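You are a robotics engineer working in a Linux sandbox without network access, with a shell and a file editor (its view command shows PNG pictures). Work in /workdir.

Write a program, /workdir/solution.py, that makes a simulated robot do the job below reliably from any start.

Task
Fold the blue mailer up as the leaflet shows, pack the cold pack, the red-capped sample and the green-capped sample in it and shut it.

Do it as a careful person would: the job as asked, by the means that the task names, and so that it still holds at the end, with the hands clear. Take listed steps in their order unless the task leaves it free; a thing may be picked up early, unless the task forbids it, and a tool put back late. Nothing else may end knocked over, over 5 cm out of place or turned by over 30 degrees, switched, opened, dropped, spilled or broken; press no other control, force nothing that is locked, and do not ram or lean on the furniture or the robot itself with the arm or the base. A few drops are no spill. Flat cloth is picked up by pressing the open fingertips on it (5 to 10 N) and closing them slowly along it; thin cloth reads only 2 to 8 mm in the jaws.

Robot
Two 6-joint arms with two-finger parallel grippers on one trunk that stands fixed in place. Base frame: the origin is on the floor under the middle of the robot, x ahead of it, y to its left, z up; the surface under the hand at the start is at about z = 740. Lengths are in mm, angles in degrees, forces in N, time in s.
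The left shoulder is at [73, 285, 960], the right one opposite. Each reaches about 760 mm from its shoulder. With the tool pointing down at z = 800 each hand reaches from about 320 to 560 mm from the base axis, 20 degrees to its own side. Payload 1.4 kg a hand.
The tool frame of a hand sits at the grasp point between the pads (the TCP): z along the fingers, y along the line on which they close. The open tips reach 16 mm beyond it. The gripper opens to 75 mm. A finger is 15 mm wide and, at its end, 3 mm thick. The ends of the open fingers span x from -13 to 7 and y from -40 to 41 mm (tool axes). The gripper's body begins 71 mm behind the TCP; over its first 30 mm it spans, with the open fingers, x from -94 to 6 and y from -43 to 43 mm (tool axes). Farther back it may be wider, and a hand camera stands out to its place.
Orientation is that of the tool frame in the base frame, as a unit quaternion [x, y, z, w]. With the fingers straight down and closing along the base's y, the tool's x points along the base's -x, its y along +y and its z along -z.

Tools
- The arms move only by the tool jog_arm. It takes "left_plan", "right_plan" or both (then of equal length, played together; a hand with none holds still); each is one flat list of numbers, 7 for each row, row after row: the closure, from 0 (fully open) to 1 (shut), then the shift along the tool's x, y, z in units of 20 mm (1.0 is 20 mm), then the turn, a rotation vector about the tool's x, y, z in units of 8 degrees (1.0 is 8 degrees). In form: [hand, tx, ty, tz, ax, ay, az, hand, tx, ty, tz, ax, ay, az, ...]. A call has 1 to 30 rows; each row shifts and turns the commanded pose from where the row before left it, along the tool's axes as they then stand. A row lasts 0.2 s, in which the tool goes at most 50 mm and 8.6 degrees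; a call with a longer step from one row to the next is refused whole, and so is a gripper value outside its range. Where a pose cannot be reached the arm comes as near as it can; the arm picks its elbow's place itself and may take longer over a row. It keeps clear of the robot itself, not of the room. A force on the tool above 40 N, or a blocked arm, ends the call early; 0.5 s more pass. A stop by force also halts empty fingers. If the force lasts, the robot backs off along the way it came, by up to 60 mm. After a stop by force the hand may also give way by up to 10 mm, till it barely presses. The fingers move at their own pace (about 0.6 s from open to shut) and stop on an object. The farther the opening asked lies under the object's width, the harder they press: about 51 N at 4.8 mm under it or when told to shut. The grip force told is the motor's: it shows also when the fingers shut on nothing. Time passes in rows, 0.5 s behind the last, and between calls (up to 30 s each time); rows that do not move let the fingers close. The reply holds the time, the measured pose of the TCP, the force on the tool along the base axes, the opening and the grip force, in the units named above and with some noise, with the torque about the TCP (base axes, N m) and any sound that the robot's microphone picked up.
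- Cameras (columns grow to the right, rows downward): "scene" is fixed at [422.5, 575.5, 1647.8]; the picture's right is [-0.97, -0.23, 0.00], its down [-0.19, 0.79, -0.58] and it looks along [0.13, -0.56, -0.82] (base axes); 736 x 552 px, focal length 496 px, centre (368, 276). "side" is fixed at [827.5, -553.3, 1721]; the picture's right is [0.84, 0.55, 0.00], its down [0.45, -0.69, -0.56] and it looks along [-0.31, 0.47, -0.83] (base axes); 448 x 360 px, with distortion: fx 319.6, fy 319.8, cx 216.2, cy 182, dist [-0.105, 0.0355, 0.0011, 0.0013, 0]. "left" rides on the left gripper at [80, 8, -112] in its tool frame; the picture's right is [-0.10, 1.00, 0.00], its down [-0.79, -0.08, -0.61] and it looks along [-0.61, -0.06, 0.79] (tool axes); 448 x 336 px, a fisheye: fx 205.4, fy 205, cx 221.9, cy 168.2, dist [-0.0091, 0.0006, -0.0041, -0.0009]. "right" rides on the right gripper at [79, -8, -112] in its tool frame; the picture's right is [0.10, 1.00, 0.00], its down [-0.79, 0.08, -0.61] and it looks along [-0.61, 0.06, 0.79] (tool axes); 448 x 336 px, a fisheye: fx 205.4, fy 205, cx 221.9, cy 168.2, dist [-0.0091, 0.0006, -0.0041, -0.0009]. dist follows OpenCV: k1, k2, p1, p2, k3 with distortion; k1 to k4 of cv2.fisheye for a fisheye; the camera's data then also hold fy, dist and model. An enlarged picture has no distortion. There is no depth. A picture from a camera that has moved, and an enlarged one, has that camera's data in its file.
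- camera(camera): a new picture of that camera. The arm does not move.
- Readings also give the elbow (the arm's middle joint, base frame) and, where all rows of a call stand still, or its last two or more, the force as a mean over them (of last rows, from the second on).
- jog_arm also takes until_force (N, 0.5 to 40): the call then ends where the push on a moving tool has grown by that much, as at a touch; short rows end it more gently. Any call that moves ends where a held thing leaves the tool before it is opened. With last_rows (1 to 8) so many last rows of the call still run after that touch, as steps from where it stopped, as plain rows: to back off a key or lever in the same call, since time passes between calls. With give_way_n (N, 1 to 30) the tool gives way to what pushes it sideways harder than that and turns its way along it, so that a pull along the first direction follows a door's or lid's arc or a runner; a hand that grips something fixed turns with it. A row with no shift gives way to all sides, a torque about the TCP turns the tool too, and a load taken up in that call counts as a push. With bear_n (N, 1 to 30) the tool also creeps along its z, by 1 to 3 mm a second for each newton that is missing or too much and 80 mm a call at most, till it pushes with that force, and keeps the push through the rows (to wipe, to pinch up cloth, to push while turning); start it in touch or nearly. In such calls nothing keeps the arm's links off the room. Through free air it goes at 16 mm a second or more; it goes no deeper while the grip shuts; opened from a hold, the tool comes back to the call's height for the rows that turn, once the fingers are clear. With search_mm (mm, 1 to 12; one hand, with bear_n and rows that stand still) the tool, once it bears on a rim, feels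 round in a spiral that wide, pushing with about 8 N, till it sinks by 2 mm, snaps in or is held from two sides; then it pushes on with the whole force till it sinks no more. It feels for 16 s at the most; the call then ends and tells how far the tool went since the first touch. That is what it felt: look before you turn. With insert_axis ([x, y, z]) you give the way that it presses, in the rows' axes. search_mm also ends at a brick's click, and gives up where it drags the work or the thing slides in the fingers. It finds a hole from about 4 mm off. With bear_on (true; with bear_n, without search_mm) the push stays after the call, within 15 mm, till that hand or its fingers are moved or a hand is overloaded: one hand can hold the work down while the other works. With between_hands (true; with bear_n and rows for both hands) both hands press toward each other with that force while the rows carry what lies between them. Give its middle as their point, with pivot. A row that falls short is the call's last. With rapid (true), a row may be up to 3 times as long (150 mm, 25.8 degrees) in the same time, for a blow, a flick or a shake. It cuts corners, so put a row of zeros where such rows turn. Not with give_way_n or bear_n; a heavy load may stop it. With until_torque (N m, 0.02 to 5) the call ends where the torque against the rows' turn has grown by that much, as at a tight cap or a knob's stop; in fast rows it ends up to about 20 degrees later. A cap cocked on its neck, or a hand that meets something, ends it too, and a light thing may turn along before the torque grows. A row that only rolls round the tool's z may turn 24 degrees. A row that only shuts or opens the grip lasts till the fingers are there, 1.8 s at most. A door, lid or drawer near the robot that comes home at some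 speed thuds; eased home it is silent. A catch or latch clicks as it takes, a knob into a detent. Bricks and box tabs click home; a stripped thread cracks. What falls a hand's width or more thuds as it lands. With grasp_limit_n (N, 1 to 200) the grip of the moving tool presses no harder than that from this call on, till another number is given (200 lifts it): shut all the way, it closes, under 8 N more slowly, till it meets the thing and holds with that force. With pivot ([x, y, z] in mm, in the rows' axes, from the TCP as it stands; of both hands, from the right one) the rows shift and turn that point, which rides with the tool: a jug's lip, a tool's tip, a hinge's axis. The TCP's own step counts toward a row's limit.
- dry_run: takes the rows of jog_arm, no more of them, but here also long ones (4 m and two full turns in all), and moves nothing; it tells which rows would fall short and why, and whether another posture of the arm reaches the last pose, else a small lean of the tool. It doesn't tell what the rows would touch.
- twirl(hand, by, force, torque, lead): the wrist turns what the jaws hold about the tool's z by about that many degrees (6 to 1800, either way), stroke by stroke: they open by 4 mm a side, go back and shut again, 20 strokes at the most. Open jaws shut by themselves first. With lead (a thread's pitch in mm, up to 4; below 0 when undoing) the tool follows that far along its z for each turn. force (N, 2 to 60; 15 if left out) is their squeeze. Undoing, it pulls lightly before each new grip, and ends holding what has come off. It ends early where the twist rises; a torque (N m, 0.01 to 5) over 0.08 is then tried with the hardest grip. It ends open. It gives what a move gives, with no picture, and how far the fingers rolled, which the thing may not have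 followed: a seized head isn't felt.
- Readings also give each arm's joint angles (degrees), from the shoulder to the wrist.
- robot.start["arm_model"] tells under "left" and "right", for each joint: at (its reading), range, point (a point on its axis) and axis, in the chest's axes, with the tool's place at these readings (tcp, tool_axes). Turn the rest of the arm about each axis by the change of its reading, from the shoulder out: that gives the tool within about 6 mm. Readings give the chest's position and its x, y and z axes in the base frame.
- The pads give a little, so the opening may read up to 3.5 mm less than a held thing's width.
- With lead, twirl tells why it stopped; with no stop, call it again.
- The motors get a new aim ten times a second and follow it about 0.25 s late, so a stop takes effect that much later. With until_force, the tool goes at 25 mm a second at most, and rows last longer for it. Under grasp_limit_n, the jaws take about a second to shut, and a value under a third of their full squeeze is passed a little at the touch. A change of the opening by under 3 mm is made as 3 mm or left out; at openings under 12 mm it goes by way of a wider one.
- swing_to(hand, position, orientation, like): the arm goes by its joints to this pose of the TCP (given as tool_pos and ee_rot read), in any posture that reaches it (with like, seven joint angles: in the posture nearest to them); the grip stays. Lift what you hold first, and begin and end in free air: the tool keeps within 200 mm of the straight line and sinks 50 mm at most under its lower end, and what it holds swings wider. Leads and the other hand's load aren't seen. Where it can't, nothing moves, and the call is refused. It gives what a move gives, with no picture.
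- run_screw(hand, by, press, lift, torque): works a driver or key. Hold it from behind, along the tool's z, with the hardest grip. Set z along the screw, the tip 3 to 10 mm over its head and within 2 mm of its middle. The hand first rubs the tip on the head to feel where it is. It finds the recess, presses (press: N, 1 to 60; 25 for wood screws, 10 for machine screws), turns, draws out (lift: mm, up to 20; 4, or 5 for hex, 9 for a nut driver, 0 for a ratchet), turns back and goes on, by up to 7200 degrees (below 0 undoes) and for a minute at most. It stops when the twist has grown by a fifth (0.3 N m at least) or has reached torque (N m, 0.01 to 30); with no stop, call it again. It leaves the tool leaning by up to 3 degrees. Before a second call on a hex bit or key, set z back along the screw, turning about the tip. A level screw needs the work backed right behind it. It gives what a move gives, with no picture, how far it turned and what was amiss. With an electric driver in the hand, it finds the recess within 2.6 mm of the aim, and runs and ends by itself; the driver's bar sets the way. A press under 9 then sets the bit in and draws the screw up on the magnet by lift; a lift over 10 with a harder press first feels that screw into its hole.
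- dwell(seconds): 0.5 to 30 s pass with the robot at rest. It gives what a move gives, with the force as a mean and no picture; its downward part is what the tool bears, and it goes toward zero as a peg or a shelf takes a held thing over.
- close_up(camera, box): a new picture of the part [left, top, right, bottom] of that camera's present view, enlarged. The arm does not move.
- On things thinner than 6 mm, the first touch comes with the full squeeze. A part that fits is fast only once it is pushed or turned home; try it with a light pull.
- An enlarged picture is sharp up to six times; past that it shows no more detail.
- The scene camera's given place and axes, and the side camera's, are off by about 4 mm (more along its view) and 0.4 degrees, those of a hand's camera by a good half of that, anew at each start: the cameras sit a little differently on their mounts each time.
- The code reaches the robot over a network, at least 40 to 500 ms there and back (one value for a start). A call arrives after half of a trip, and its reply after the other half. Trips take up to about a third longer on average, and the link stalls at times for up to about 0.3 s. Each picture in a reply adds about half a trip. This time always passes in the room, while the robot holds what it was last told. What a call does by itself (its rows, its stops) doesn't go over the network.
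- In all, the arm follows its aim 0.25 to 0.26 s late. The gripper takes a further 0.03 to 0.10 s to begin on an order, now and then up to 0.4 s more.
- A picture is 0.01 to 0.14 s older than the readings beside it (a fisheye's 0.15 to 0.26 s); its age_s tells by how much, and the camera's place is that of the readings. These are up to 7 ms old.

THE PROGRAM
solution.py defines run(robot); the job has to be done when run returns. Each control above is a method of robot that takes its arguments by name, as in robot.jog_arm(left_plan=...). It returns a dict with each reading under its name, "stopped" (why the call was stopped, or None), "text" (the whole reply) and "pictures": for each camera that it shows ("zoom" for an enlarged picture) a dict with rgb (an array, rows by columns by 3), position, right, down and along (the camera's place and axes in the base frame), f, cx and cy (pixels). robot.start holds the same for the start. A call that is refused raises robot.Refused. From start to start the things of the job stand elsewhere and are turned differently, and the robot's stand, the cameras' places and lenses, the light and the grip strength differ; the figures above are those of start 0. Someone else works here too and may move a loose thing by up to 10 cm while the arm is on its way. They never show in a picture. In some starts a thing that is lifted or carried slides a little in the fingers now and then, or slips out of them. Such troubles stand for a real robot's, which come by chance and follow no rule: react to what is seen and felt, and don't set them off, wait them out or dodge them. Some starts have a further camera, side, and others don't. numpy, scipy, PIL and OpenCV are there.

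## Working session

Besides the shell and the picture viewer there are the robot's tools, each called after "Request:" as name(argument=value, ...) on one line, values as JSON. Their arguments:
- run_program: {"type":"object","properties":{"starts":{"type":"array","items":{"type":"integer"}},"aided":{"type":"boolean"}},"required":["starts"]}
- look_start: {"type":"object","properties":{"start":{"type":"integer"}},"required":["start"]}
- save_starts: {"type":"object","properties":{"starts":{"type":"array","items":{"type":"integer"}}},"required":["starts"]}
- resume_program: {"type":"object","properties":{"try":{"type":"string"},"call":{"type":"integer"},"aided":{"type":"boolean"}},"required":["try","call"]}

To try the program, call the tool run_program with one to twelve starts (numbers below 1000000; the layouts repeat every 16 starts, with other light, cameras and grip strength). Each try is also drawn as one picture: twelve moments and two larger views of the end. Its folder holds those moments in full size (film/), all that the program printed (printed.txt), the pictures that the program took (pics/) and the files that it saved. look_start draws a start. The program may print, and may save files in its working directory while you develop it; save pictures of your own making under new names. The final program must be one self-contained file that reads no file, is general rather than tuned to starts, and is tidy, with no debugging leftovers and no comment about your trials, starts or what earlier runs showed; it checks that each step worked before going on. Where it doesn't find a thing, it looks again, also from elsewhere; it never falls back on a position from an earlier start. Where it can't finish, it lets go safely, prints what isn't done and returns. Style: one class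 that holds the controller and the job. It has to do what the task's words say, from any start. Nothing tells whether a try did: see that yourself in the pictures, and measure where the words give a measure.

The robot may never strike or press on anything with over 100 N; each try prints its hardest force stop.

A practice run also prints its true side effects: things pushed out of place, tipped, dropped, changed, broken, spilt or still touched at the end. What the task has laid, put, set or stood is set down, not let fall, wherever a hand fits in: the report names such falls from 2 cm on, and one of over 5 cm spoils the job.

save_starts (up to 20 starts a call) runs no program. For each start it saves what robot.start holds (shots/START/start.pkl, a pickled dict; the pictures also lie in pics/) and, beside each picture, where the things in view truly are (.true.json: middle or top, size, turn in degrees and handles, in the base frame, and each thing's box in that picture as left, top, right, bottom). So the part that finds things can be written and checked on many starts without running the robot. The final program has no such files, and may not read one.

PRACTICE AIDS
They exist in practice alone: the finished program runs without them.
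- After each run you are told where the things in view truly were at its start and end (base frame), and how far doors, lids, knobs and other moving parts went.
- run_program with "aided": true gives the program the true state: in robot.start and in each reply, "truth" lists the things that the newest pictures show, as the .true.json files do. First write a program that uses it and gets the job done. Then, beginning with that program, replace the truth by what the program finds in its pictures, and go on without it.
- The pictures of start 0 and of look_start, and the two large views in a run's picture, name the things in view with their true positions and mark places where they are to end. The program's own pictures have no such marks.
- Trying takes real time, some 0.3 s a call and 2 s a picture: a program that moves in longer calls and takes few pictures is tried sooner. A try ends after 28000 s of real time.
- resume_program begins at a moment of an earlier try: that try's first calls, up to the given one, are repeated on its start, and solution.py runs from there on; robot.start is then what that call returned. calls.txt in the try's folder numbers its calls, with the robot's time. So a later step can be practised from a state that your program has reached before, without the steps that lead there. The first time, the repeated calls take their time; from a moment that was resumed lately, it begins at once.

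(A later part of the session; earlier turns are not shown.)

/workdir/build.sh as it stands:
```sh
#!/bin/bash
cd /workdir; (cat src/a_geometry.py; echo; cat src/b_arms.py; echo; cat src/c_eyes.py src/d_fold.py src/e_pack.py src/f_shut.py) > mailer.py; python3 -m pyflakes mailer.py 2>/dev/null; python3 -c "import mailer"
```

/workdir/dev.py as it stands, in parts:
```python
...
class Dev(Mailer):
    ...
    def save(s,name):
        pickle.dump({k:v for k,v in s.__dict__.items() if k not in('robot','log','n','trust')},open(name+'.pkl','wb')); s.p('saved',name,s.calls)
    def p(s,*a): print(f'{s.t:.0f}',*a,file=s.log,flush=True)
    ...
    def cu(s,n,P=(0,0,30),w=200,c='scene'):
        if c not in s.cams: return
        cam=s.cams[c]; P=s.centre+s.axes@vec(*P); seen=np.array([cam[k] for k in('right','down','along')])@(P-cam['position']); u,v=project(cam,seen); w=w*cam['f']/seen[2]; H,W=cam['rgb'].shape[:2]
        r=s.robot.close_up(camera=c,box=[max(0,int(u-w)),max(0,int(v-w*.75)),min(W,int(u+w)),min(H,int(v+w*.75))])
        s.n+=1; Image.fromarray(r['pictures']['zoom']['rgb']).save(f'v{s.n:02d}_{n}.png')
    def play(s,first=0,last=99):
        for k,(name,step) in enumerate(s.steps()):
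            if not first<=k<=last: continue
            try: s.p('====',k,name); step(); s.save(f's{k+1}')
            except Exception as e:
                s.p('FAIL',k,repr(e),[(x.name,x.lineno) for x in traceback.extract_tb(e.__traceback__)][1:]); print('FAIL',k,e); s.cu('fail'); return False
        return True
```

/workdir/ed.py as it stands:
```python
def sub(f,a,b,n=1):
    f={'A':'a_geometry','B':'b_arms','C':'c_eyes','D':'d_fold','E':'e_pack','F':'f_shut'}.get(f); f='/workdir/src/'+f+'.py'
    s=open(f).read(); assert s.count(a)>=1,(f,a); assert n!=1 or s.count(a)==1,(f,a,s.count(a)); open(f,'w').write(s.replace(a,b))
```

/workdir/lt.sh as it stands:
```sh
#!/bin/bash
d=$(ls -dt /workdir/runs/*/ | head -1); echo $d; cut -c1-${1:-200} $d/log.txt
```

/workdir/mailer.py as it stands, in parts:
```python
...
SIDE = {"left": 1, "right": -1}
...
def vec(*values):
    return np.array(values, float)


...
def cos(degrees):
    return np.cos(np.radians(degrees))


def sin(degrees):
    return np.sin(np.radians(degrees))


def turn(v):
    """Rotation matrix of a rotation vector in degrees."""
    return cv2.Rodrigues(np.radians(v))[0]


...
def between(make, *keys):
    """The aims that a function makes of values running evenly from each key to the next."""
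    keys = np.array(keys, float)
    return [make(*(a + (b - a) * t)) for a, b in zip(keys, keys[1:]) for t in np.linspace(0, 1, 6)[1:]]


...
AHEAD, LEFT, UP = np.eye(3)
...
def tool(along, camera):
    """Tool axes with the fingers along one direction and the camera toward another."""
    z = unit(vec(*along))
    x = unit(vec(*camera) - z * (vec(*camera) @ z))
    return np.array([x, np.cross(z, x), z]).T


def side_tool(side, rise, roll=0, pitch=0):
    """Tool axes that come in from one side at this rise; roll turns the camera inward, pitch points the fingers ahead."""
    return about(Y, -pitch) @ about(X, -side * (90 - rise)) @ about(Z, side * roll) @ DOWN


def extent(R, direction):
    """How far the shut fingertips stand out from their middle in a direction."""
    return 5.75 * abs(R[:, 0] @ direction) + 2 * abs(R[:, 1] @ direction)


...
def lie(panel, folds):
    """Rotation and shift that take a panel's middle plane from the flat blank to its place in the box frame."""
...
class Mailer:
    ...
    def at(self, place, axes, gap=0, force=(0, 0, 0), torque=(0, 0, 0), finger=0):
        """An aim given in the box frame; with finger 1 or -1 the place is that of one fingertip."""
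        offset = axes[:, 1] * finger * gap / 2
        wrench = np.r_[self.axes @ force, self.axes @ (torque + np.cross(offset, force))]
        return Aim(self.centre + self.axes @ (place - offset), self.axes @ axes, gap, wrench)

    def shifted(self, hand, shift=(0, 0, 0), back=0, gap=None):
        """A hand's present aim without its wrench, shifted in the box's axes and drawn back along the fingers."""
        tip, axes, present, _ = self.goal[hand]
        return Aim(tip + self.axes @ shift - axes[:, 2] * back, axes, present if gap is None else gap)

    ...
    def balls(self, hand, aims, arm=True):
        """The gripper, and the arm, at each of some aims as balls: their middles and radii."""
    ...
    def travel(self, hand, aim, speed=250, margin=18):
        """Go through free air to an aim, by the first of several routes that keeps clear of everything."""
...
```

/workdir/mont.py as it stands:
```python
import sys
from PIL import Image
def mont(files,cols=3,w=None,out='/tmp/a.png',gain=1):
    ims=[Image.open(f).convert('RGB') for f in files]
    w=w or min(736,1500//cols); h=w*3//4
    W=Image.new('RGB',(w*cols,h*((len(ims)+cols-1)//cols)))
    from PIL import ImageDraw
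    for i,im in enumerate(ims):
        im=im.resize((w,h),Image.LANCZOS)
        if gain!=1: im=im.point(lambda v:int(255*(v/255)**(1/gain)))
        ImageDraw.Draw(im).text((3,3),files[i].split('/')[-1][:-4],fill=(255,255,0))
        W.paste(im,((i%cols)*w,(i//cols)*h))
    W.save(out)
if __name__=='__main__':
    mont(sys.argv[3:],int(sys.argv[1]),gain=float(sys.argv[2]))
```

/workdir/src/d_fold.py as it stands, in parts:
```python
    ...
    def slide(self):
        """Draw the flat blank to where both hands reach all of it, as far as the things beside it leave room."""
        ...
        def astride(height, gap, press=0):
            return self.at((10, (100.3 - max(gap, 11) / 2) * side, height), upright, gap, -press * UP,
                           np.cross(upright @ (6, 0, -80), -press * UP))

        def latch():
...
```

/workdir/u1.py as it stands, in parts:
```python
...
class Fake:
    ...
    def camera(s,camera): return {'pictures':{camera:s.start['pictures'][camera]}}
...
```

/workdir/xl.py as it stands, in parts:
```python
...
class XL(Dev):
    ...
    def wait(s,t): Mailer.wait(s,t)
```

Request:
resume_program(try="104_start217", call=281, aided=true)

```text
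start 217: the program ran to its end; ended at 651 s after 12 calls; force stops 0; side effects: lab box left back ear is still touched; lab box right side is still touched; lab box right inner is still touched; lab box right roll is still touched; picture: runs/106_start217/film.png
truly, at the start (base frame, mm): blue mailer middle [387.0, 33.0, 741.0], turned -93.0 degrees; cold pack middle [384.0, 458.0, 748.0], turned -11.0 degrees; blue mailer inside top [391.0, 33.0, 743.0], turned -93.0 degrees; red-capped sample middle [359.0, -348.0, 748.0], turned 94.0 degrees; green-capped sample middle [499.0, -268.0, 748.0], turned -7.0 degrees; blue mailer right front ear middle [285.0, -85.0, 741.0], turned to -0.0 degrees (shut 90.0, open 0.0); blue mailer front wall middle [289.0, 38.0, 741.0], turned to 0.0 degrees (shut 90.0, open 0.0); blue mailer right wall top middle [379.0, -141.0, 741.0], turned to 0.0 degrees (shut 90.0, open 0.0); blue mailer left front ear middle [296.0, 160.0, 741.0], turned to -0.0 degrees (shut 90.0, open 0.0); blue mailer right outer wall middle [381.0, -101.0, 741.0], turned to 0.0 degrees (shut 90.0, open 0.0); blue mailer right inner wall middle [377.0, -180.0, 741.0], turned to 0.0 degrees (shut 90.0, open 0.0); blue mailer left outer wall middle [393.0, 168.0, 741.0], turned to 0.0 degrees (shut 90.0, open 0.0); blue mailer right back ear middle [478.0, -93.0, 741.0], turned to 0.0 degrees (shut 90.0, open 0.0); blue mailer left wall top middle [394.0, 208.0, 741.0], turned to 0.0 degrees (shut 90.0, open 0.0); blue mailer left inner wall middle [396.0, 247.0, 741.0], turned to 0.0 degrees (shut 90.0, open 0.0); blue mailer back wall middle [485.0, 29.0, 741.0], turned to -0.0 degrees (shut 90.0, open 0.0)
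truly, at the end (base frame, mm): blue mailer middle [419.0, 56.0, 741.0], turned -93.0 degrees; cold pack middle [384.0, 458.0, 748.0], turned -11.0 degrees; red-capped sample middle [359.0, -348.0, 748.0], turned 94.0 degrees; green-capped sample middle [499.0, -268.0, 748.0], turned -7.0 degrees; blue mailer right outer wall middle [413.0, -43.0, 778.0], turned to 89.7 degrees (shut 90.0, open 0.0); blue mailer right inner wall middle [413.0, -36.0, 780.0], turned to 100.1 degrees (shut 90.0, open 0.0); blue mailer left back ear middle [459.0, 149.0, 777.0], turned to 88.7 degrees (shut 90.0, open 0.0); blue mailer right front ear middle [377.0, -37.0, 778.0], turned to 89.5 degrees (shut 90.0, open 0.0); blue mailer right wall top middle [413.0, -39.0, 815.0], turned to 80.2 degrees (shut 90.0, open 0.0); blue mailer left outer wall middle [426.0, 182.0, 765.0], turned to 40.1 degrees (shut 90.0, open 0.0); blue mailer left front ear middle [388.0, 155.0, 778.0], turned to 84.5 degrees (shut 90.0, open 0.0); blue mailer left wall top middle [428.0, 212.0, 791.0], turned to 2.5 degrees (shut 90.0, open 0.0); blue mailer left lid wing middle [491.0, 166.0, 875.0], turned to 0.2 degrees (shut 90.0, open 0.0); blue mailer left inner wall middle [429.0, 237.0, 821.0], turned to 7.8 degrees (shut 90.0, open 0.0); blue mailer back wall middle [481.0, 52.0, 778.0], turned to 88.3 degrees (shut 90.0, open 0.0); blue mailer front wall middle [355.0, 60.0, 778.0], turned to 86.2 degrees (shut 90.0, open 0.0)
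truly, parts that move: blue mailer right front ear turns from 90 (shut) to 0 (open) degrees: -0 at the start, -0 to 90 on the way, 89.5 at the end; blue mailer front wall turns from 90 (shut) to 0 (open) degrees: 0 at the start, 0 to 86.2 on the way, 86.2 at the end; blue mailer right wall top turns from 90 (shut) to 0 (open) degrees: 0 at the start, 0 to 80.2 on the way, 80.2 at the end; blue mailer left front ear turns from 90 (shut) to 0 (open) degrees: -0 at the start, -0 to 84.5 on the way, 84.5 at the end; blue mailer right outer wall turns from 90 (shut) to 0 (open) degrees: 0 at the start, 0 to 90.3 on the way, 89.7 at the end; blue mailer right inner wall turns from 90 (shut) to 0 (open) degrees: 0 at the start, 0 to 121.7 on the way, 100.1 at the end; blue mailer left outer wall turns from 90 (shut) to 0 (open) degrees: 0 at the start, 0 to 40.1 on the way, 40.1 at the end; blue mailer right back ear turns from 90 (shut) to 0 (open) degrees: 0 at the start, 0 to 0 on the way, 0 at the end
```

```bash
cd /workdir; ./lt.sh
```

```text
/workdir/runs/106_start217/
634     p6 g14 o=90.3 t=53.2 i=121.7 sum=265.2 tab y 86.3 z 3.7 [-1 1 9] [-0.04 0.17 -0.02] [12.2 -91.0 18.0] g13.9 
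636 >> stopped in row 1 (right hand): the held thing left the tool; the commanded pose is now the measured one
638     p6 10.2 o=90.3 t=58.8 i=119.9 sum=269.0 tab y 90.9 z 3.0 [2 0 8] [0.05 0.18 0.09] [11.7 -92.8 17.7] g10.1 
639     wait o=90.3 t=59.5 i=119.4 sum=269.2 tab y 91.1 z 2.9 [0 -0 9] [-0.06 0.24 0.03] [11.8 -93.1 17.6] g9.9 
640     p10 o=90.3 t=59.9 i=119.1 sum=269.3 tab y 91.2 z 2.8 [1 0 12] [-0.09 0.42 0.00] [11.8 -94.3 16.9] g9.8 
642     wait o=90.3 t=60.4 i=118.7 sum=269.4 tab y 91.3 z 2.8 [-0 0 13] [-0.05 0.41 0.01] [11.3 -93.8 16.8] g9.8 
643     p14 o=90.2 t=62.1 i=117.2 sum=269.5 tab y 91.5 z 2.6 [2 1 15] [-0.15 0.58 -0.13] [11.7 -94.5 16.3] g9.7 
645     wait o=90.2 t=63.2 i=116.2 sum=269.6 tab y 91.5 z 2.5 [0 1 16] [-0.25 0.56 -0.16] [11.7 -94.7 16.2] g9.7 
646     p18 o=90.0 t=68.0 i=111.6 sum=269.6 tab y 91.6 z 2.0 [1 0 20] [-0.22 0.67 -0.16] [10.4 -95.0 15.1] g9.7 
648     wait o=89.9 t=70.0 i=109.7 sum=269.6 tab y 91.6 z 1.8 [-0 1 19] [-0.30 0.63 -0.17] [10.8 -94.8 15.2] g9.7 
649     p22 o=89.8 t=75.8 i=104.3 sum=269.9 tab y 91.9 z 1.2 [1 0 23] [-0.35 0.83 -0.24] [9.2 -97.1 12.8] g9.7 
651 >> heard: click, click
651     wait o=89.7 t=80.2 i=100.1 sum=270.0 tab y 92.1 z 0.7 [0 1 22] [-0.27 0.79 -0.22] [8.7 -96.9 12.1] g9.7 heard: click, click
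```

```bash
cd /workdir; python3 - <<'E'
from ed import sub
sub('D','''        def latch():
            for gap in (26, 14):
                self.go(hand, 30, astride(10, gap), grip=200)
            for press in (20, 26, 31):
                for gap in (13, 7, 12):
                    self.go(hand, 30, astride(14, gap, press))
                self.wait(3)
            self.go(hand, 30, astride(14, 12))
''','''        def latch():
            """Bring the tabs over the slots, and press with a gap that just lets the inner wall slide."""
            for gap in (26, 14):
                self.go(hand, 30, astride(10, gap), grip=200)
            for press, gap in ((20, 10.2), (26, 10.6), (31, 10)):
                if "click" not in self.sounds:
                    self.go(hand, 30, astride(14, 7, press - 12))
                    self.go(hand, 30, astride(14, gap, press - 12), astride(14, gap, press))
                    self.wait(2)
                self.go(hand, 30, astride(14, 13.6, press))
                self.wait(2)
            self.go(hand, 30, astride(14, 13.6))
''')
E
awk '$2>972 && $2<990' runs/103_start213/calls.txt; grep -n "saved s11" runs/103_start213/log.txt
```

```text
478 972.6 s jog_arm
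479 976.6 s jog_arm
480 979.6 s jog_arm
481 982.0 s jog_arm
482 984.6 s jog_arm
426:946 saved s11 465
```

```bash
cd /workdir; python3 - <<'E'
from ed import sub
sub('D','''            for press, gap in ((20, 10.2), (26, 10.6), (31, 10)):
                if "click" not in self.sounds:
                    self.go(hand, 30, astride(14, 7, press - 12))
                    self.go(hand, 30, astride(14, gap, press - 12), astride(14, gap, press))
                    self.wait(2)
                self.go(hand, 30, astride(14, 13.6, press))
                self.wait(2)
            self.go(hand, 30, astride(14, 13.6))
''','''            for press, snug in ((20, 10.2), (26, 10.6), (31, 10)):
                if "click" not in self.sounds:
                    for gap, force in ((14, 8), (7, 8), (snug, 8), (snug, press)):
                        self.go(hand, 30, astride(14, gap, force))
                    self.wait(2)
                self.go(hand, 30, astride(14, 14, press))
                self.wait(2)
            self.go(hand, 30, astride(14, 14))
''')
E
./build.sh; cat > solution.py <<'E'
import sys; sys.path.insert(0,'/workdir')
from dev import *
class T(Dev):
    def park(s,hand,*a):
        s.cu('lifted',(40,95,76),50); s.cu('lifted',(40,95,76),50,'side'); raise RuntimeError('stop')
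    def go(s,hand,speed,*aims,grip=None):
        if hand=='left' and s.folds['lid']==78 and s.folds['tuck']==100:
            s.cu('before',(40,95,76),50); s.cu('before',(40,95,76),50,'side')
            r=s.robot.camera(camera='left'); Image.fromarray(r['pictures']['left']['rgb']).save('left.png')
        super().go(hand,speed,*aims,grip=grip)
def run(robot):
    s=T(robot,'/workdir/runs/103_start213/s11.pkl'); s.play(11)
E
```

```text
(no output)
```

Request:
resume_program(try="103_start213", call=465, aided=true)

```text
start 213: the program ran to its end; ended at 981 s after 21 calls; force stops 0; side effects: lab box lid is still touched; lab box left roll is still touched; picture: runs/107_start213/film.png
truly, at the start (base frame, mm): blue mailer middle [388.0, -52.0, 741.0], turned -95.0 degrees; cold pack middle [427.0, 362.0, 748.0], turned -68.0 degrees; blue mailer inside top [392.0, -52.0, 743.0], turned -95.0 degrees; red-capped sample middle [342.0, -449.0, 748.0], turned -66.0 degrees; green-capped sample middle [481.0, -410.0, 748.0], turned -57.0 degrees; blue mailer right inner wall middle [368.0, -265.0, 741.0], turned to 0.0 degrees (shut 90.0, open 0.0); blue mailer left front ear middle [303.0, 79.0, 741.0], turned to -0.0 degrees (shut 90.0, open 0.0); blue mailer front wall middle [291.0, -43.0, 741.0], turned to 0.0 degrees (shut 90.0, open 0.0); blue mailer right wall top middle [372.0, -226.0, 741.0], turned to 0.0 degrees (shut 90.0, open 0.0); blue mailer right outer wall middle [375.0, -186.0, 741.0], turned to 0.0 degrees (shut 90.0, open 0.0); blue mailer right front ear middle [280.0, -165.0, 741.0], turned to -0.0 degrees (shut 90.0, open 0.0); blue mailer left outer wall middle [401.0, 82.0, 741.0], turned to 0.0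 degrees (shut 90.0, open 0.0); blue mailer left wall top middle [404.0, 122.0, 741.0], turned to 0.0 degrees (shut 90.0, open 0.0); blue mailer right back ear middle [473.0, -183.0, 741.0], turned to 0.0 degrees (shut 90.0, open 0.0); blue mailer left inner wall middle [408.0, 161.0, 741.0], turned to 0.0 degrees (shut 90.0, open 0.0); blue mailer left back ear middle [496.0, 61.0, 741.0], turned to 0.0 degrees (shut 90.0, open 0.0)
truly, at the end (base frame, mm): blue mailer middle [446.0, 5.0, 746.0], turned -88.0 degrees; cold pack middle [440.0, 58.0, 757.0], turned 2.0 degrees; blue mailer inside top [450.0, 5.0, 747.0], turned -88.0 degrees; red-capped sample middle [447.0, -55.0, 753.0], turned 7.0 degrees; green-capped sample middle [444.0, 0.0, 755.0], turned 2.0 degrees; blue mailer left wall top middle [442.0, 97.0, 823.0], turned to 87.9 degrees (shut 90.0, open 0.0); blue mailer tuck flap middle [387.0, 1.0, 793.0], turned to 94.2 degrees (shut 90.0, open 0.0); blue mailer left back ear middle [475.0, 100.0, 784.0], turned to 89.6 degrees (shut 90.0, open 0.0); blue mailer front wall middle [384.0, 1.0, 782.0], turned to 89.2 degrees (shut 90.0, open 0.0); blue mailer left lid wing middle [441.0, 90.0, 799.0], turned to 89.1 degrees (shut 90.0, open 0.0); blue mailer left outer wall middle [442.0, 102.0, 787.0], turned to 89.6 degrees (shut 90.0, open 0.0); blue mailer left inner wall middle [442.0, 95.0, 787.0], turned to 91.5 degrees (shut 90.0, open 0.0); blue mailer lid middle [446.0, 2.0, 823.0], turned to 85.2 degrees (shut 90.0, open 0.0); blue mailer left front ear middle [408.0, 97.0, 785.0], turned to 89.5 degrees (shut 90.0, open 0.0); blue mailer back wall middle [506.0, 6.0, 782.0], turned to 91.0 degrees (shut 90.0, open 0.0); blue mailer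 right front ear middle [415.0, -93.0, 777.0], turned to 89.5 degrees (shut 90.0, open 0.0)
truly, parts that move: blue mailer right inner wall turns from 90 (shut) to 0 (open) degrees: 0 at the start, -1.3 to 108.2 on the way, 87.9 at the end; blue mailer left front ear turns from 90 (shut) to 0 (open) degrees: -0 at the start, -20.9 to 157.7 on the way, 89.5 at the end; blue mailer front wall turns from 90 (shut) to 0 (open) degrees: 0 at the start, 0 to 144.2 on the way, 89.2 at the end; blue mailer right wall top turns from 90 (shut) to 0 (open) degrees: 0 at the start, -1.4 to 99.4 on the way, 91.5 at the end; blue mailer right outer wall turns from 90 (shut) to 0 (open) degrees: 0 at the start, 0 to 90.3 on the way, 89.6 at the end; blue mailer right front ear turns from 90 (shut) to 0 (open) degrees: -0 at the start, -23.8 to 157 on the way, 89.5 at the end; blue mailer left outer wall turns from 90 (shut) to 0 (open) degrees: 0 at the start, 0 to 90.4 on the way, 89.6 at the end; blue mailer left wall top turns from 90 (shut) to 0 (open) degrees: 0 at the start, -0.4 to 90.1 on the way, 87.9 at the end
FAIL 11 stop
```

```bash
cd /workdir; ./lt.sh; ls $(ls -dt runs/*/ | head -1)
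```

```text
/workdir/runs/107_start213/
946 ==== 11 shut the lid
949 travel/lift_off l[40 87 89] e[-2 -2 -3] g0 lw=88
950 press/travel l[43 113 93] e[-1 -2 -4] g0
954 anchor/press l[41 93 75] e[-3 1 -4] g0 F[0 0 -16]
957 steer/travel r[-42 47 201] e[-3 -3 -3] g75
958 shut/steer r[-29 49 173] e[-1 -1 -1] g75
960 shut/steer r[-26 48 161] e[-2 -2 -3] g75 F[1 0 -1] l[41 92 75] e[-3 1 -4] g0 F[-0 0 -16] tuck=69
962 shut/steer r[-22 47 148] e[-1 -3 -4] g75 F[2 -0 -3] l[40 92 74] e[-4 0 -5] g0 F[-2 0 -16] tuck=87
964 shut/steer r[-15 47 143] e[-1 -3 -4] g75 F[4 -0 -2] l[40 92 74] e[-4 0 -5] g0 F[-3 -0 -16] tuck=101
965 shut/steer r[-9 45 143] e[6 -5 2] g60 F[5 0 -2] l[39 92 74] e[-5 0 -5] g0 F[-4 0 -16] B=89 tuck=116
967 shut/steer r[-11 45 142] e[13 -5 5] g39 F[5 0 -2] l[39 92 74] e[-5 0 -5] g0 F[-4 0 -16] lid=43 tuck=122
969 shut/steer r[-26 43 123] e[3 -7 -5] g39 F[3 0 -3] l[39 91 73] e[-5 -1 -6] g0 F[-3 -0 -16] lid=53 tuck=118
970 shut/steer r[-33 43 112] e[3 -7 -2] g39 F[4 -0 -3] l[38 91 73] e[-6 -1 -6] g0 F[-3 -0 -16] lid=60
972 shut/steer r[-36 43 101] e[3 -7 0] g39 F[4 -0 -3] l[38 91 73] e[-6 -0 -6] g0 F[-3 -0 -16] lid=66
976 shut/steer r[-74 44 80] e[-8 -6 -9] g73 F[-1 0 -4] l[41 93 72] e[-3 1 -6] g0 F[1 -0 -16] B=91 lid=82 tuck=97
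980 shut/steer l[38 115 84] e[-6 -2 -14] g0 lid=85 tuck=94 box[446 5 746 2 2] col[440 58 757 2 2] red[447 -56 753 7 2] gre[444 0 755 2 2]
980 FAIL 11 RuntimeError('stop') [('shut_lid', 1466), ('until', 850), ('shut', 1458), ('steer', 1454), ('park', 5)]
calls.txt
film
film.png
left.png
log.txt
pics
printed.txt
solution.py
v01_before.png
v02_before.png
v03_lifted.png
v04_lifted.png
v05_fail.png
```

```bash
cd /workdir; d=runs/107_start213; python3 mont.py 2 0.6 $d/v01_before.png $d/v02_before.png $d/v03_lifted.png $d/v04_lifted.png
```

```text
(no output)
```

View /tmp/a.png

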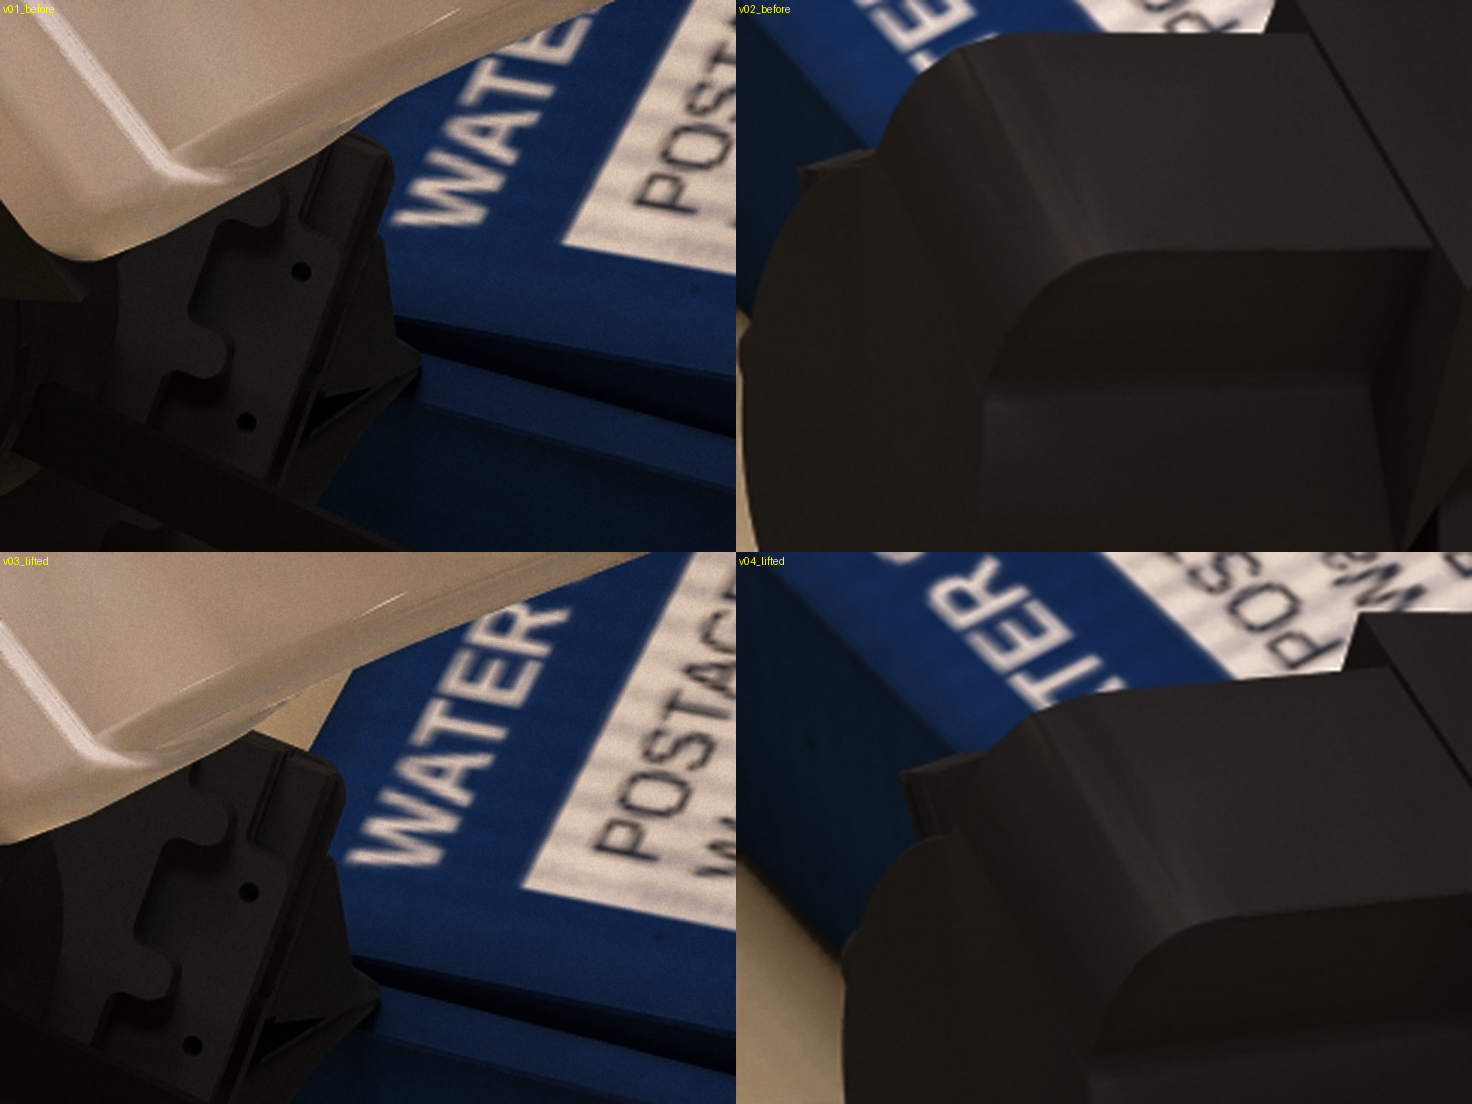

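```bash
cd /workdir; for f in runs/09[3-9]*/log.txt runs/10[13]*/log.txt; do awk -v n=$f '/==== 11/{on=1} on&&/anchor\/press/{match($0,/l\[[^]]*\] e\[[^]]*\]/); a=substr($0,RSTART,RLENGTH)} on&&/shut\/steer r.*l\[/{match($0,/l\[[^]]*\] e\[[^]]*\]/); b=substr($0,RSTART,RLENGTH)} on&&/shut\/steer l\[/{print substr(n,6,12), a, "|", b, "|", $0; exit}' $f; done | cut -c1-190
```

```text
093_start1/l  | l[44 92 74] e[-4 2 -5] | 957 shut/steer l[46 114 92] e[-2 -0 -6] g0 col[443 15 751 -7 0]
094_start11/  | l[39 92 72] e[-5 1 -6] | 1206 shut/steer l[41 115 95] e[-3 -0 -4] g0
094_start7/l  | l[42 91 74] e[-2 2 -5] | 994 shut/steer l[45 114 98] e[1 -1 -0] g0
094_start9/l  | l[41 91 72] e[-3 1 -7] | 1066 shut/steer l[43 116 93] e[-2 0 -5] g0
095_start0/l  | l[43 88 72] e[-1 3 -6] | 937 shut/steer l[45 110 99] e[1 0 0] g0
095_start12/  | l[44 89 72] e[-1 1 -7] | 986 shut/steer l[45 113 96] e[-0 -0 -3] g0
095_start13/  | l[44 89 72] e[0 0 -6] | 1001 shut/steer l[44 113 95] e[1 -1 -4] g0
097_start15/  | l[44 91 72] e[-2 1 -7] | 999 shut/steer l[42 115 91] e[-3 -0 -8] g0 col[467 33 751 -1 0]
097_start19/  | l[45 90 74] e[0 1 -5] | 984 shut/steer l[44 111 93] e[-1 -3 -5] g0
097_start20/  | l[44 91 73] e[-2 2 -5] | 1048 shut/steer l[46 114 95] e[-1 0 -3] g0
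097_start26/  | l[44 89 74] e[-0 1 -4] | 977 shut/steer l[43 115 93] e[-1 1 -6] g0
101_start203  | l[44 92 73] e[-1 1 -6] | 1011 shut/steer l[45 117 94] e[0 1 -4] g0
101_start209  | l[42 93 73] e[-3 1 -5] | 1078 shut/steer l[45 116 93] e[-0 -0 -5] g0
101_start212  | l[40 90 72] e[-3 1 -6] | 1013 shut/steer l[39 111 93] e[-5 -3 -5] g0
101_start215  | l[43 89 74] e[-0 3 -5] | 1006 shut/steer l[44 114 96] e[1 2 -3] g0
101_start216  | l[43 91 72] e[-2 3 -7] | 958 shut/steer l[44 114 93] e[-2 1 -5] g0
101_start218  | l[45 90 73] e[-0 2 -5] | 1098 shut/steer l[43 114 91] e[-2 1 -8] g0
103_start206  | l[41 91 72] e[-7 3 -7] | 1018 shut/steer l[46 115 94] e[-1 1 -5] g0
103_start208  | l[43 91 72] e[-2 1 -7] | 1019 shut/steer l[45 116 94] e[-1 0 -4] g0
103_start210  | l[43 91 72] e[-1 2 -7] | 1062 shut/steer l[43 113 96] e[-1 -1 -3] g0
103_start211  | l[39 90 73] e[-4 1 -6] | 1045 shut/steer l[42 112 94] e[-1 -2 -4] g0
103_start213 l[41 92 74] e[-3 1 -4] | l[41 93 72] e[-3 1 -6] | 980 shut/steer l[38 114 86] e[-6 -2 -13] g0 lid=85 tuck=94 box[446 6 746 2 3] col[440 59 758 2 3] red[447 -55 753 6 3] gre[444 
```

```bash
cd /workdir; cat > solution.py <<'E'
import sys; sys.path.insert(0,'/workdir')
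from dev import *
class T(Dev):
    def go(s,hand,speed,*aims,grip=None):
        if hand=='left' and s.folds['lid']==78 and s.folds['tuck']==100:
            s.save('a')
            super().go(hand,40,s.shifted(hand)); super().go(hand,40,s.shifted(hand,gap=10)); s.wait(.6)
            super().go(hand,40,s.shifted(hand,(0,25,20)))
            raise RuntimeError('stop')
        super().go(hand,speed,*aims,grip=grip)
def run(robot):
    s=T(robot,'/workdir/runs/103_start213/s11.pkl'); s.play(11)
E
```

```text
(no output)
```

Request:
resume_program(try="103_start213", call=465, aided=true)

```text
start 213: the program ran to its end; ended at 981 s after 19 calls; force stops 0; side effects: lab box lid is still touched; lab box left roll is still touched; picture: runs/108_start213/film.png
truly, at the start (base frame, mm): blue mailer middle [388.0, -52.0, 741.0], turned -95.0 degrees; cold pack middle [427.0, 362.0, 748.0], turned -68.0 degrees; blue mailer inside top [392.0, -52.0, 743.0], turned -95.0 degrees; red-capped sample middle [342.0, -449.0, 748.0], turned -66.0 degrees; green-capped sample middle [481.0, -410.0, 748.0], turned -57.0 degrees; blue mailer right inner wall middle [368.0, -265.0, 741.0], turned to 0.0 degrees (shut 90.0, open 0.0); blue mailer left front ear middle [303.0, 79.0, 741.0], turned to -0.0 degrees (shut 90.0, open 0.0); blue mailer front wall middle [291.0, -43.0, 741.0], turned to 0.0 degrees (shut 90.0, open 0.0); blue mailer right wall top middle [372.0, -226.0, 741.0], turned to 0.0 degrees (shut 90.0, open 0.0); blue mailer right outer wall middle [375.0, -186.0, 741.0], turned to 0.0 degrees (shut 90.0, open 0.0); blue mailer right front ear middle [280.0, -165.0, 741.0], turned to -0.0 degrees (shut 90.0, open 0.0);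 blue mailer left outer wall middle [401.0, 82.0, 741.0], turned to 0.0 degrees (shut 90.0, open 0.0); blue mailer left wall top middle [404.0, 122.0, 741.0], turned to 0.0 degrees (shut 90.0, open 0.0); blue mailer right back ear middle [473.0, -183.0, 741.0], turned to 0.0 degrees (shut 90.0, open 0.0); blue mailer left inner wall middle [408.0, 161.0, 741.0], turned to 0.0 degrees (shut 90.0, open 0.0); blue mailer left back ear middle [496.0, 61.0, 741.0], turned to 0.0 degrees (shut 90.0, open 0.0)
truly, at the end (base frame, mm): blue mailer middle [445.0, 9.0, 746.0], turned -90.0 degrees; cold pack middle [442.0, 61.0, 758.0], turned 0.0 degrees; red-capped sample middle [444.0, -52.0, 753.0], turned 4.0 degrees; green-capped sample middle [443.0, 4.0, 756.0], turned 0.0 degrees; blue mailer left wall top middle [445.0, 100.0, 824.0], turned to 87.8 degrees (shut 90.0, open 0.0); blue mailer tuck flap middle [386.0, 6.0, 794.0], turned to 94.1 degrees (shut 90.0, open 0.0); blue mailer front wall middle [383.0, 7.0, 782.0], turned to 89.1 degrees (shut 90.0, open 0.0); blue mailer left lid wing middle [444.0, 94.0, 800.0], turned to 89.1 degrees (shut 90.0, open 0.0); blue mailer left outer wall middle [445.0, 105.0, 787.0], turned to 89.6 degrees (shut 90.0, open 0.0); blue mailer left inner wall middle [445.0, 98.0, 788.0], turned to 91.7 degrees (shut 90.0, open 0.0); blue mailer lid middle [446.0, 5.0, 823.0], turned to 85.3 degrees (shut 90.0, open 0.0); blue mailer left front ear middle [411.0, 102.0, 786.0], turned to 89.5 degrees (shut 90.0, open 0.0); blue mailer back wall middle [506.0, 7.0, 783.0], turned to 91.0 degrees (shut 90.0, open 0.0); blue mailer right front ear middle [411.0, -88.0, 777.0], turned to 89.5 degrees (shut 90.0, open 0.0); blue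 mailer right lid wing middle [444.0, -81.0, 791.0], turned to 89.1 degrees (shut 90.0, open 0.0); blue mailer right wall top middle [445.0, -90.0, 814.0], turned to 91.2 degrees (shut 90.0, open 0.0)
truly, parts that move: blue mailer right inner wall turns from 90 (shut) to 0 (open) degrees: 0 at the start, 0 to 88.2 on the way, 88.2 at the end; blue mailer left front ear turns from 90 (shut) to 0 (open) degrees: -0 at the start, -0 to 89.5 on the way, 89.5 at the end; blue mailer front wall turns from 90 (shut) to 0 (open) degrees: 0 at the start, 0 to 89.6 on the way, 89.1 at the end; blue mailer right wall top turns from 90 (shut) to 0 (open) degrees: 0 at the start, 0 to 91.4 on the way, 91.2 at the end; blue mailer right outer wall turns from 90 (shut) to 0 (open) degrees: 0 at the start, 0 to 89.6 on the way, 89.6 at the end; blue mailer right front ear turns from 90 (shut) to 0 (open) degrees: -0 at the start, -0 to 89.5 on the way, 89.5 at the end; blue mailer left outer wall turns from 90 (shut) to 0 (open) degrees: 0 at the start, 0 to 90.3 on the way, 89.6 at the end; blue mailer left wall top turns from 90 (shut) to 0 (open) degrees: 0 at the start, 0 to 89 on the way, 87.8 at the end
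FAIL 11 stop
```

```bash
cd /workdir; ./lt.sh | tail -8
```

```text
972 shut/steer r[-37 45 100] e[2 -5 -0] g39 F[4 -0 -3] l[38 91 73] e[-6 -1 -6] g0 F[-3 -0 -16] lid=66 tuck=115
976 shut/steer r[-74 44 80] e[-8 -6 -8] g72 F[-1 0 -4] l[40 92 72] e[-4 1 -6] g0 F[1 -0 -16] B=91 lid=82 tuck=97
976 saved a 479
978 shut/steer l[41 91 76] e[-3 -1 -3] g0
978 shut/steer l[40 87 80] e[-4 -4 2] g10
980 wait 0.6 [10.0 71.8]
981 shut/steer l[40 112 90] e[-4 -4 -9] g10 lid=85 tuck=94 rw=89 box[445 9 746 0 3] col[442 61 758 0 3] red[444 -52 753 4 3] gre[443 4 756 0 3]
981 FAIL 11 RuntimeError('stop') [('shut_lid', 1466), ('until', 850), ('shut', 1458), ('steer', 1453), ('go', 9)]
```

```bash
cd /workdir; cat > solution.py <<'E'
import sys; sys.path.insert(0,'/workdir')
from dev import *
def run(robot):
    s=Dev(robot,'/workdir/runs/108_start213/a.pkl'); hand,other='right','left'
    def spanning(pitch):
        across = vec(cos(pitch), 0, sin(pitch))
        return across, np.cross(across, LEFT), turn(across * -32 * SIDE[hand]) @ tool(np.cross(LEFT, across), LEFT * SIDE[hand])
    def on_lid(lid, force, pitch, gap):
        (L, origin), (across, above, R) = lie("lid", {"back": 89, "lid": lid}), spanning(pitch)
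        return s.at(origin + L @ vec(231.5, -50 * SIDE[hand], -1.5) - across * gap / 2 + 3 * above, R, gap, L[:, 2] * force)
    def apart():
        (a,),ra=s.balls(hand,[s.goal[hand]]); (b,),rb=s.balls(other,[s.goal[other]])
        s.p('apart',(norm(a[:,None]-b,axis=2)-ra[:,None]-rb).min().round())
    apart()
    s.go(hand, 35, *between(on_lid, (78, 4, 20, 72), (90, 7, 20, 72), (90, 12, 20, 72))); apart()
    s.go(other,40,s.shifted(other))
    for k in range(4): s.go(other,40,s.shifted(other,(0,8,6.5)))
    s.wait(1)
E
```

```text
(no output)
```

Request:
resume_program(try="108_start213", call=479, aided=true)

```text
start 213: the program ran to its end; ended at 986 s after 7 calls; force stops 0; side effects: lab box lid is still touched; lab box left roll is still touched; picture: runs/109_start213/film.png
truly, at the start (base frame, mm): blue mailer middle [388.0, -52.0, 741.0], turned -95.0 degrees; cold pack middle [427.0, 362.0, 748.0], turned -68.0 degrees; blue mailer inside top [392.0, -52.0, 743.0], turned -95.0 degrees; red-capped sample middle [342.0, -449.0, 748.0], turned -66.0 degrees; green-capped sample middle [481.0, -410.0, 748.0], turned -57.0 degrees; blue mailer right inner wall middle [368.0, -265.0, 741.0], turned to 0.0 degrees (shut 90.0, open 0.0); blue mailer left front ear middle [303.0, 79.0, 741.0], turned to -0.0 degrees (shut 90.0, open 0.0); blue mailer front wall middle [291.0, -43.0, 741.0], turned to 0.0 degrees (shut 90.0, open 0.0); blue mailer right wall top middle [372.0, -226.0, 741.0], turned to 0.0 degrees (shut 90.0, open 0.0); blue mailer right outer wall middle [375.0, -186.0, 741.0], turned to 0.0 degrees (shut 90.0, open 0.0); blue mailer right front ear middle [280.0, -165.0, 741.0], turned to -0.0 degrees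 (shut 90.0, open 0.0); blue mailer left outer wall middle [401.0, 82.0, 741.0], turned to 0.0 degrees (shut 90.0, open 0.0); blue mailer left wall top middle [404.0, 122.0, 741.0], turned to 0.0 degrees (shut 90.0, open 0.0); blue mailer right back ear middle [473.0, -183.0, 741.0], turned to 0.0 degrees (shut 90.0, open 0.0); blue mailer left inner wall middle [408.0, 161.0, 741.0], turned to 0.0 degrees (shut 90.0, open 0.0); blue mailer left back ear middle [496.0, 61.0, 741.0], turned to 0.0 degrees (shut 90.0, open 0.0)
truly, at the end (base frame, mm): blue mailer middle [457.0, 0.0, 745.0], turned -80.0 degrees; red-capped sample middle [466.0, -60.0, 755.0], turned 14.0 degrees; green-capped sample middle [455.0, -5.0, 755.0], turned 10.0 degrees; blue mailer left wall top middle [437.0, 93.0, 818.0], turned to 89.0 degrees (shut 90.0, open 0.0); blue mailer front wall middle [394.0, -11.0, 778.0], turned to 89.3 degrees (shut 90.0, open 0.0); blue mailer tuck flap middle [397.0, -11.0, 777.0], turned to 88.2 degrees (shut 90.0, open 0.0); blue mailer left lid wing middle [441.0, 86.0, 789.0], turned to 88.3 degrees (shut 90.0, open 0.0); blue mailer left outer wall middle [438.0, 96.0, 782.0], turned to 89.6 degrees (shut 90.0, open 0.0); blue mailer left inner wall middle [439.0, 90.0, 782.0], turned to 91.3 degrees (shut 90.0, open 0.0); blue mailer lid middle [454.0, -1.0, 816.0], turned to 91.5 degrees (shut 90.0, open 0.0); blue mailer back wall middle [515.0, 10.0, 786.0], turned to 90.8 degrees (shut 90.0, open 0.0); blue mailer right front ear middle [438.0, -100.0, 779.0], turned to 89.5 degrees (shut 90.0, open 0.0); blue mailer right lid wing middle [471.0, -87.0, 789.0], turned to 89.2 degrees (shut 90.0, open 0.0); blue mailer right wall top middle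 [469.0, -95.0, 818.0], turned to 91.1 degrees (shut 90.0, open 0.0); blue mailer right inner wall middle [471.0, -91.0, 782.0], turned to 88.4 degrees (shut 90.0, open 0.0); mailer leaflet middle [909.0, 27.0, 873.0], turned -92.0 degrees
truly, parts that move: blue mailer right inner wall turns from 90 (shut) to 0 (open) degrees: 0 at the start, 0 to 88.4 on the way, 88.4 at the end; blue mailer left front ear turns from 90 (shut) to 0 (open) degrees: -0 at the start, -0 to -0 on the way, -0 at the end; blue mailer front wall turns from 90 (shut) to 0 (open) degrees: 0 at the start, 0 to 89.6 on the way, 89.3 at the end; blue mailer right wall top turns from 90 (shut) to 0 (open) degrees: 0 at the start, 0 to 91.4 on the way, 91.1 at the end; blue mailer right outer wall turns from 90 (shut) to 0 (open) degrees: 0 at the start, 0 to 89.6 on the way, 89.6 at the end; blue mailer right front ear turns from 90 (shut) to 0 (open) degrees: -0 at the start, -0 to 89.5 on the way, 89.5 at the end; blue mailer left outer wall turns from 90 (shut) to 0 (open) degrees: 0 at the start, 0 to 90.3 on the way, 89.6 at the end; blue mailer left wall top turns from 90 (shut) to 0 (open) degrees: 0 at the start, 0 to 89.1 on the way, 89 at the end
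```

```bash
cd /workdir; ./lt.sh | tail -12
```

```text
/workdir/runs/109_start213/
976 apart 81.0
978  r[-80 39 61] e[-10 -11 -8] g72 F[-0 -0 -12] lid=92 tuck=88 lt=89 rw=89
978 apart 80.0
980  l[41 90 76] e[-3 -1 -3] g0
981  l[41 91 76] e[-3 -8 -9] g0
982  l[39 100 76] e[-5 -7 -16] g0 box[450 -13 742 3 0] col[443 40 751 3 0] red[452 -73 752 8 0] gre[448 -18 752 3 0]
983  l[36 108 79] e[-8 -8 -19] g0 box[453 -7 743 6 2] col[443 46 753 7 2] red[459 -67 753 11 2] gre[451 -12 753 6 2]
984  l[32 115 82] e[-12 -9 -22] g0 box[457 0 745 10 4] col[444 51 754 10 4] red[466 -60 755 14 4] gre[455 -6 755 10 4]
986 wait 1 [0.0 71.9]
```

```bash
cd /workdir; cat > xa.py <<'E'
from dev import *
class XA(Dev):
    Y,F,RISE=91.5,16,40
    def anchor(self, hand):
        R = side_tool(SIDE[hand], self.RISE, pitch=10)
        def on_wall(y, up, force=0):
            return self.at((44, y * SIDE[hand], 76 + extent(R, UP) + up), R, force=-force * UP)
        self.travel(hand, on_wall(115, 18)); Y=self.Y
        self.go(hand, 40, on_wall(100, 10), on_wall(98, 5), on_wall(Y, 3), on_wall(Y, 0), on_wall(Y, 0, self.F))
    def park(s,hand,*a): raise RuntimeError('stop')
E
cat > solution.py <<'E'
import sys; sys.path.insert(0,'/workdir')
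from xa import *
def run(robot):
    s=XA(robot,'/workdir/runs/103_start213/s11.pkl'); s.F=12; s.play(11)
E
```

```text
(no output)
```

Request:
resume_program(try="103_start213", call=465, aided=true)

```text
start 213: the program ran to its end; ended at 978 s after 16 calls; force stops 0; side effects: lab box lid is still touched; picture: runs/110_start213/film.png
truly, at the start (base frame, mm): blue mailer middle [388.0, -52.0, 741.0], turned -95.0 degrees; cold pack middle [427.0, 362.0, 748.0], turned -68.0 degrees; blue mailer inside top [392.0, -52.0, 743.0], turned -95.0 degrees; red-capped sample middle [342.0, -449.0, 748.0], turned -66.0 degrees; green-capped sample middle [481.0, -410.0, 748.0], turned -57.0 degrees; blue mailer right inner wall middle [368.0, -265.0, 741.0], turned to 0.0 degrees (shut 90.0, open 0.0); blue mailer left front ear middle [303.0, 79.0, 741.0], turned to -0.0 degrees (shut 90.0, open 0.0); blue mailer front wall middle [291.0, -43.0, 741.0], turned to 0.0 degrees (shut 90.0, open 0.0); blue mailer right wall top middle [372.0, -226.0, 741.0], turned to 0.0 degrees (shut 90.0, open 0.0); blue mailer right outer wall middle [375.0, -186.0, 741.0], turned to 0.0 degrees (shut 90.0, open 0.0); blue mailer right front ear middle [280.0, -165.0, 741.0], turned to -0.0 degrees (shut 90.0, open 0.0); blue mailer left outer wall middle [401.0, 82.0, 741.0], turned to 0.0 degrees (shut 90.0, open 0.0); blue mailer left wall top middle [404.0, 122.0, 741.0], turned to 0.0 degrees (shut 90.0, open 0.0); blue mailer right back ear middle [473.0, -183.0, 741.0], turned to 0.0 degrees (shut 90.0, open 0.0); blue mailer left inner wall middle [408.0, 161.0, 741.0], turned to 0.0 degrees (shut 90.0, open 0.0); blue mailer left back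 ear middle [496.0, 61.0, 741.0], turned to 0.0 degrees (shut 90.0, open 0.0)
truly, at the end (base frame, mm): blue mailer middle [447.0, -20.0, 741.0], turned -90.0 degrees; cold pack middle [443.0, 33.0, 751.0], turned 0.0 degrees; red-capped sample middle [446.0, -80.0, 751.0], turned 5.0 degrees; green-capped sample middle [444.0, -25.0, 751.0], turned 0.0 degrees; blue mailer tuck flap middle [388.0, -21.0, 796.0], turned to 96.9 degrees (shut 90.0, open 0.0); blue mailer left wall top middle [446.0, 75.0, 815.0], turned to 88.2 degrees (shut 90.0, open 0.0); blue mailer front wall middle [385.0, -21.0, 778.0], turned to 89.1 degrees (shut 90.0, open 0.0); blue mailer left lid wing middle [443.0, 67.0, 795.0], turned to 88.9 degrees (shut 90.0, open 0.0); blue mailer left outer wall middle [446.0, 78.0, 778.0], turned to 89.6 degrees (shut 90.0, open 0.0); blue mailer lid middle [447.0, -20.0, 822.0], turned to 81.7 degrees (shut 90.0, open 0.0); blue mailer left inner wall middle [446.0, 71.0, 779.0], turned to 91.3 degrees (shut 90.0, open 0.0); blue mailer left front ear middle [412.0, 74.0, 777.0], turned to 89.5 degrees (shut 90.0, open 0.0); blue mailer back wall middle [507.0, -20.0, 778.0], turned to 91.1 degrees (shut 90.0, open 0.0); blue mailer right lid wing middle [444.0, -108.0, 795.0], turned to 89.0 degrees (shut 90.0, open 0.0); blue mailer right front ear middle [413.0, -116.0, 777.0], turned to 89.5 degrees (shut 90.0, open 0.0); blue mailer right wall top middle [447.0, -116.0, 814.0], turned to 91.2 degrees (shut 90.0, open 0.0)
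truly, parts that move: blue mailer right inner wall turns from 90 (shut) to 0 (open) degrees: 0 at the start, 0 to 88.2 on the way, 88.2 at the end; blue mailer left front ear turns from 90 (shut) to 0 (open) degrees: -0 at the start, -0 to 89.5 on the way, 89.5 at the end; blue mailer front wall turns from 90 (shut) to 0 (open) degrees: 0 at the start, 0 to 89.6 on the way, 89.1 at the end; blue mailer right wall top turns from 90 (shut) to 0 (open) degrees: 0 at the start, 0 to 91.4 on the way, 91.2 at the end; blue mailer right outer wall turns from 90 (shut) to 0 (open) degrees: 0 at the start, 0 to 89.6 on the way, 89.6 at the end; blue mailer right front ear turns from 90 (shut) to 0 (open) degrees: -0 at the start, -0 to 89.5 on the way, 89.5 at the end; blue mailer left outer wall turns from 90 (shut) to 0 (open) degrees: 0 at the start, 0 to 90.3 on the way, 89.6 at the end; blue mailer left wall top turns from 90 (shut) to 0 (open) degrees: 0 at the start, 0 to 88.8 on the way, 88.2 at the end
FAIL 11 stop
```

```bash
cd /workdir; ./lt.sh | tail -15
cat > solution.py <<'E'
import sys; sys.path.insert(0,'/workdir')
from xa import *
def run(robot):
    s=XA(robot,'/workdir/runs/103_start213/s11.pkl'); s.Y=89; s.play(11)
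E
```

```text
950 steer/travel l[42 114 93] e[-2 -1 -3] g0
953 shut/steer l[42 92 76] e[-2 1 -3] g0 F[0 0 -12]
957 steer/travel r[-42 46 200] e[-3 -4 -3] g75
958 shut/steer r[-29 49 172] e[-1 -1 -2] g75
960 shut/steer r[-27 48 161] e[-2 -2 -3] g75 F[1 0 -1] l[41 92 76] e[-3 0 -3] g0 F[-0 0 -12] tuck=68
961 shut/steer r[-22 47 148] e[-2 -3 -4] g75 F[2 -0 -3] l[41 91 75] e[-3 -0 -3] g0 F[-2 0 -12] lid=46 tuck=87
963 shut/steer r[-14 46 142] e[-0 -4 -4] g75 F[4 -0 -2] l[40 91 75] e[-4 -0 -3] g0 F[-3 -0 -12] tuck=102
965 shut/steer r[-9 44 143] e[7 -6 2] g60 F[5 0 -2] l[39 91 75] e[-5 -1 -3] g0 F[-4 0 -12] B=89 tuck=116
966 shut/steer r[-11 44 141] e[13 -6 5] g39 F[5 0 -2] l[39 91 75] e[-5 -1 -3] g0 F[-4 0 -12] lid=42 tuck=122
968 shut/steer r[-25 44 126] e[4 -6 -2] g39 F[3 0 -3] l[39 90 74] e[-5 -2 -4] g0 F[-3 -0 -12] lid=52 tuck=116
969 shut/steer r[-32 44 113] e[3 -6 -1] g39 F[4 -0 -3] l[38 90 74] e[-6 -1 -4] g0 F[-3 -0 -12] lid=59
971 shut/steer r[-36 44 102] e[3 -6 2] g39 F[4 -0 -3] l[39 91 74] e[-5 -1 -4] g0 F[-3 -0 -12] lid=65
975 shut/steer r[-74 44 80] e[-7 -6 -8] g72 F[-1 0 -4] l[41 92 74] e[-3 0 -5] g0 F[1 -0 -12] B=91 lid=82 tuck=97
978 shut/steer l[42 115 95] e[-2 -1 -4] g0
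978 FAIL 11 RuntimeError('stop') [('shut_lid', 1466), ('until', 850), ('shut', 1458), ('steer', 1454), ('park', 10)]
```

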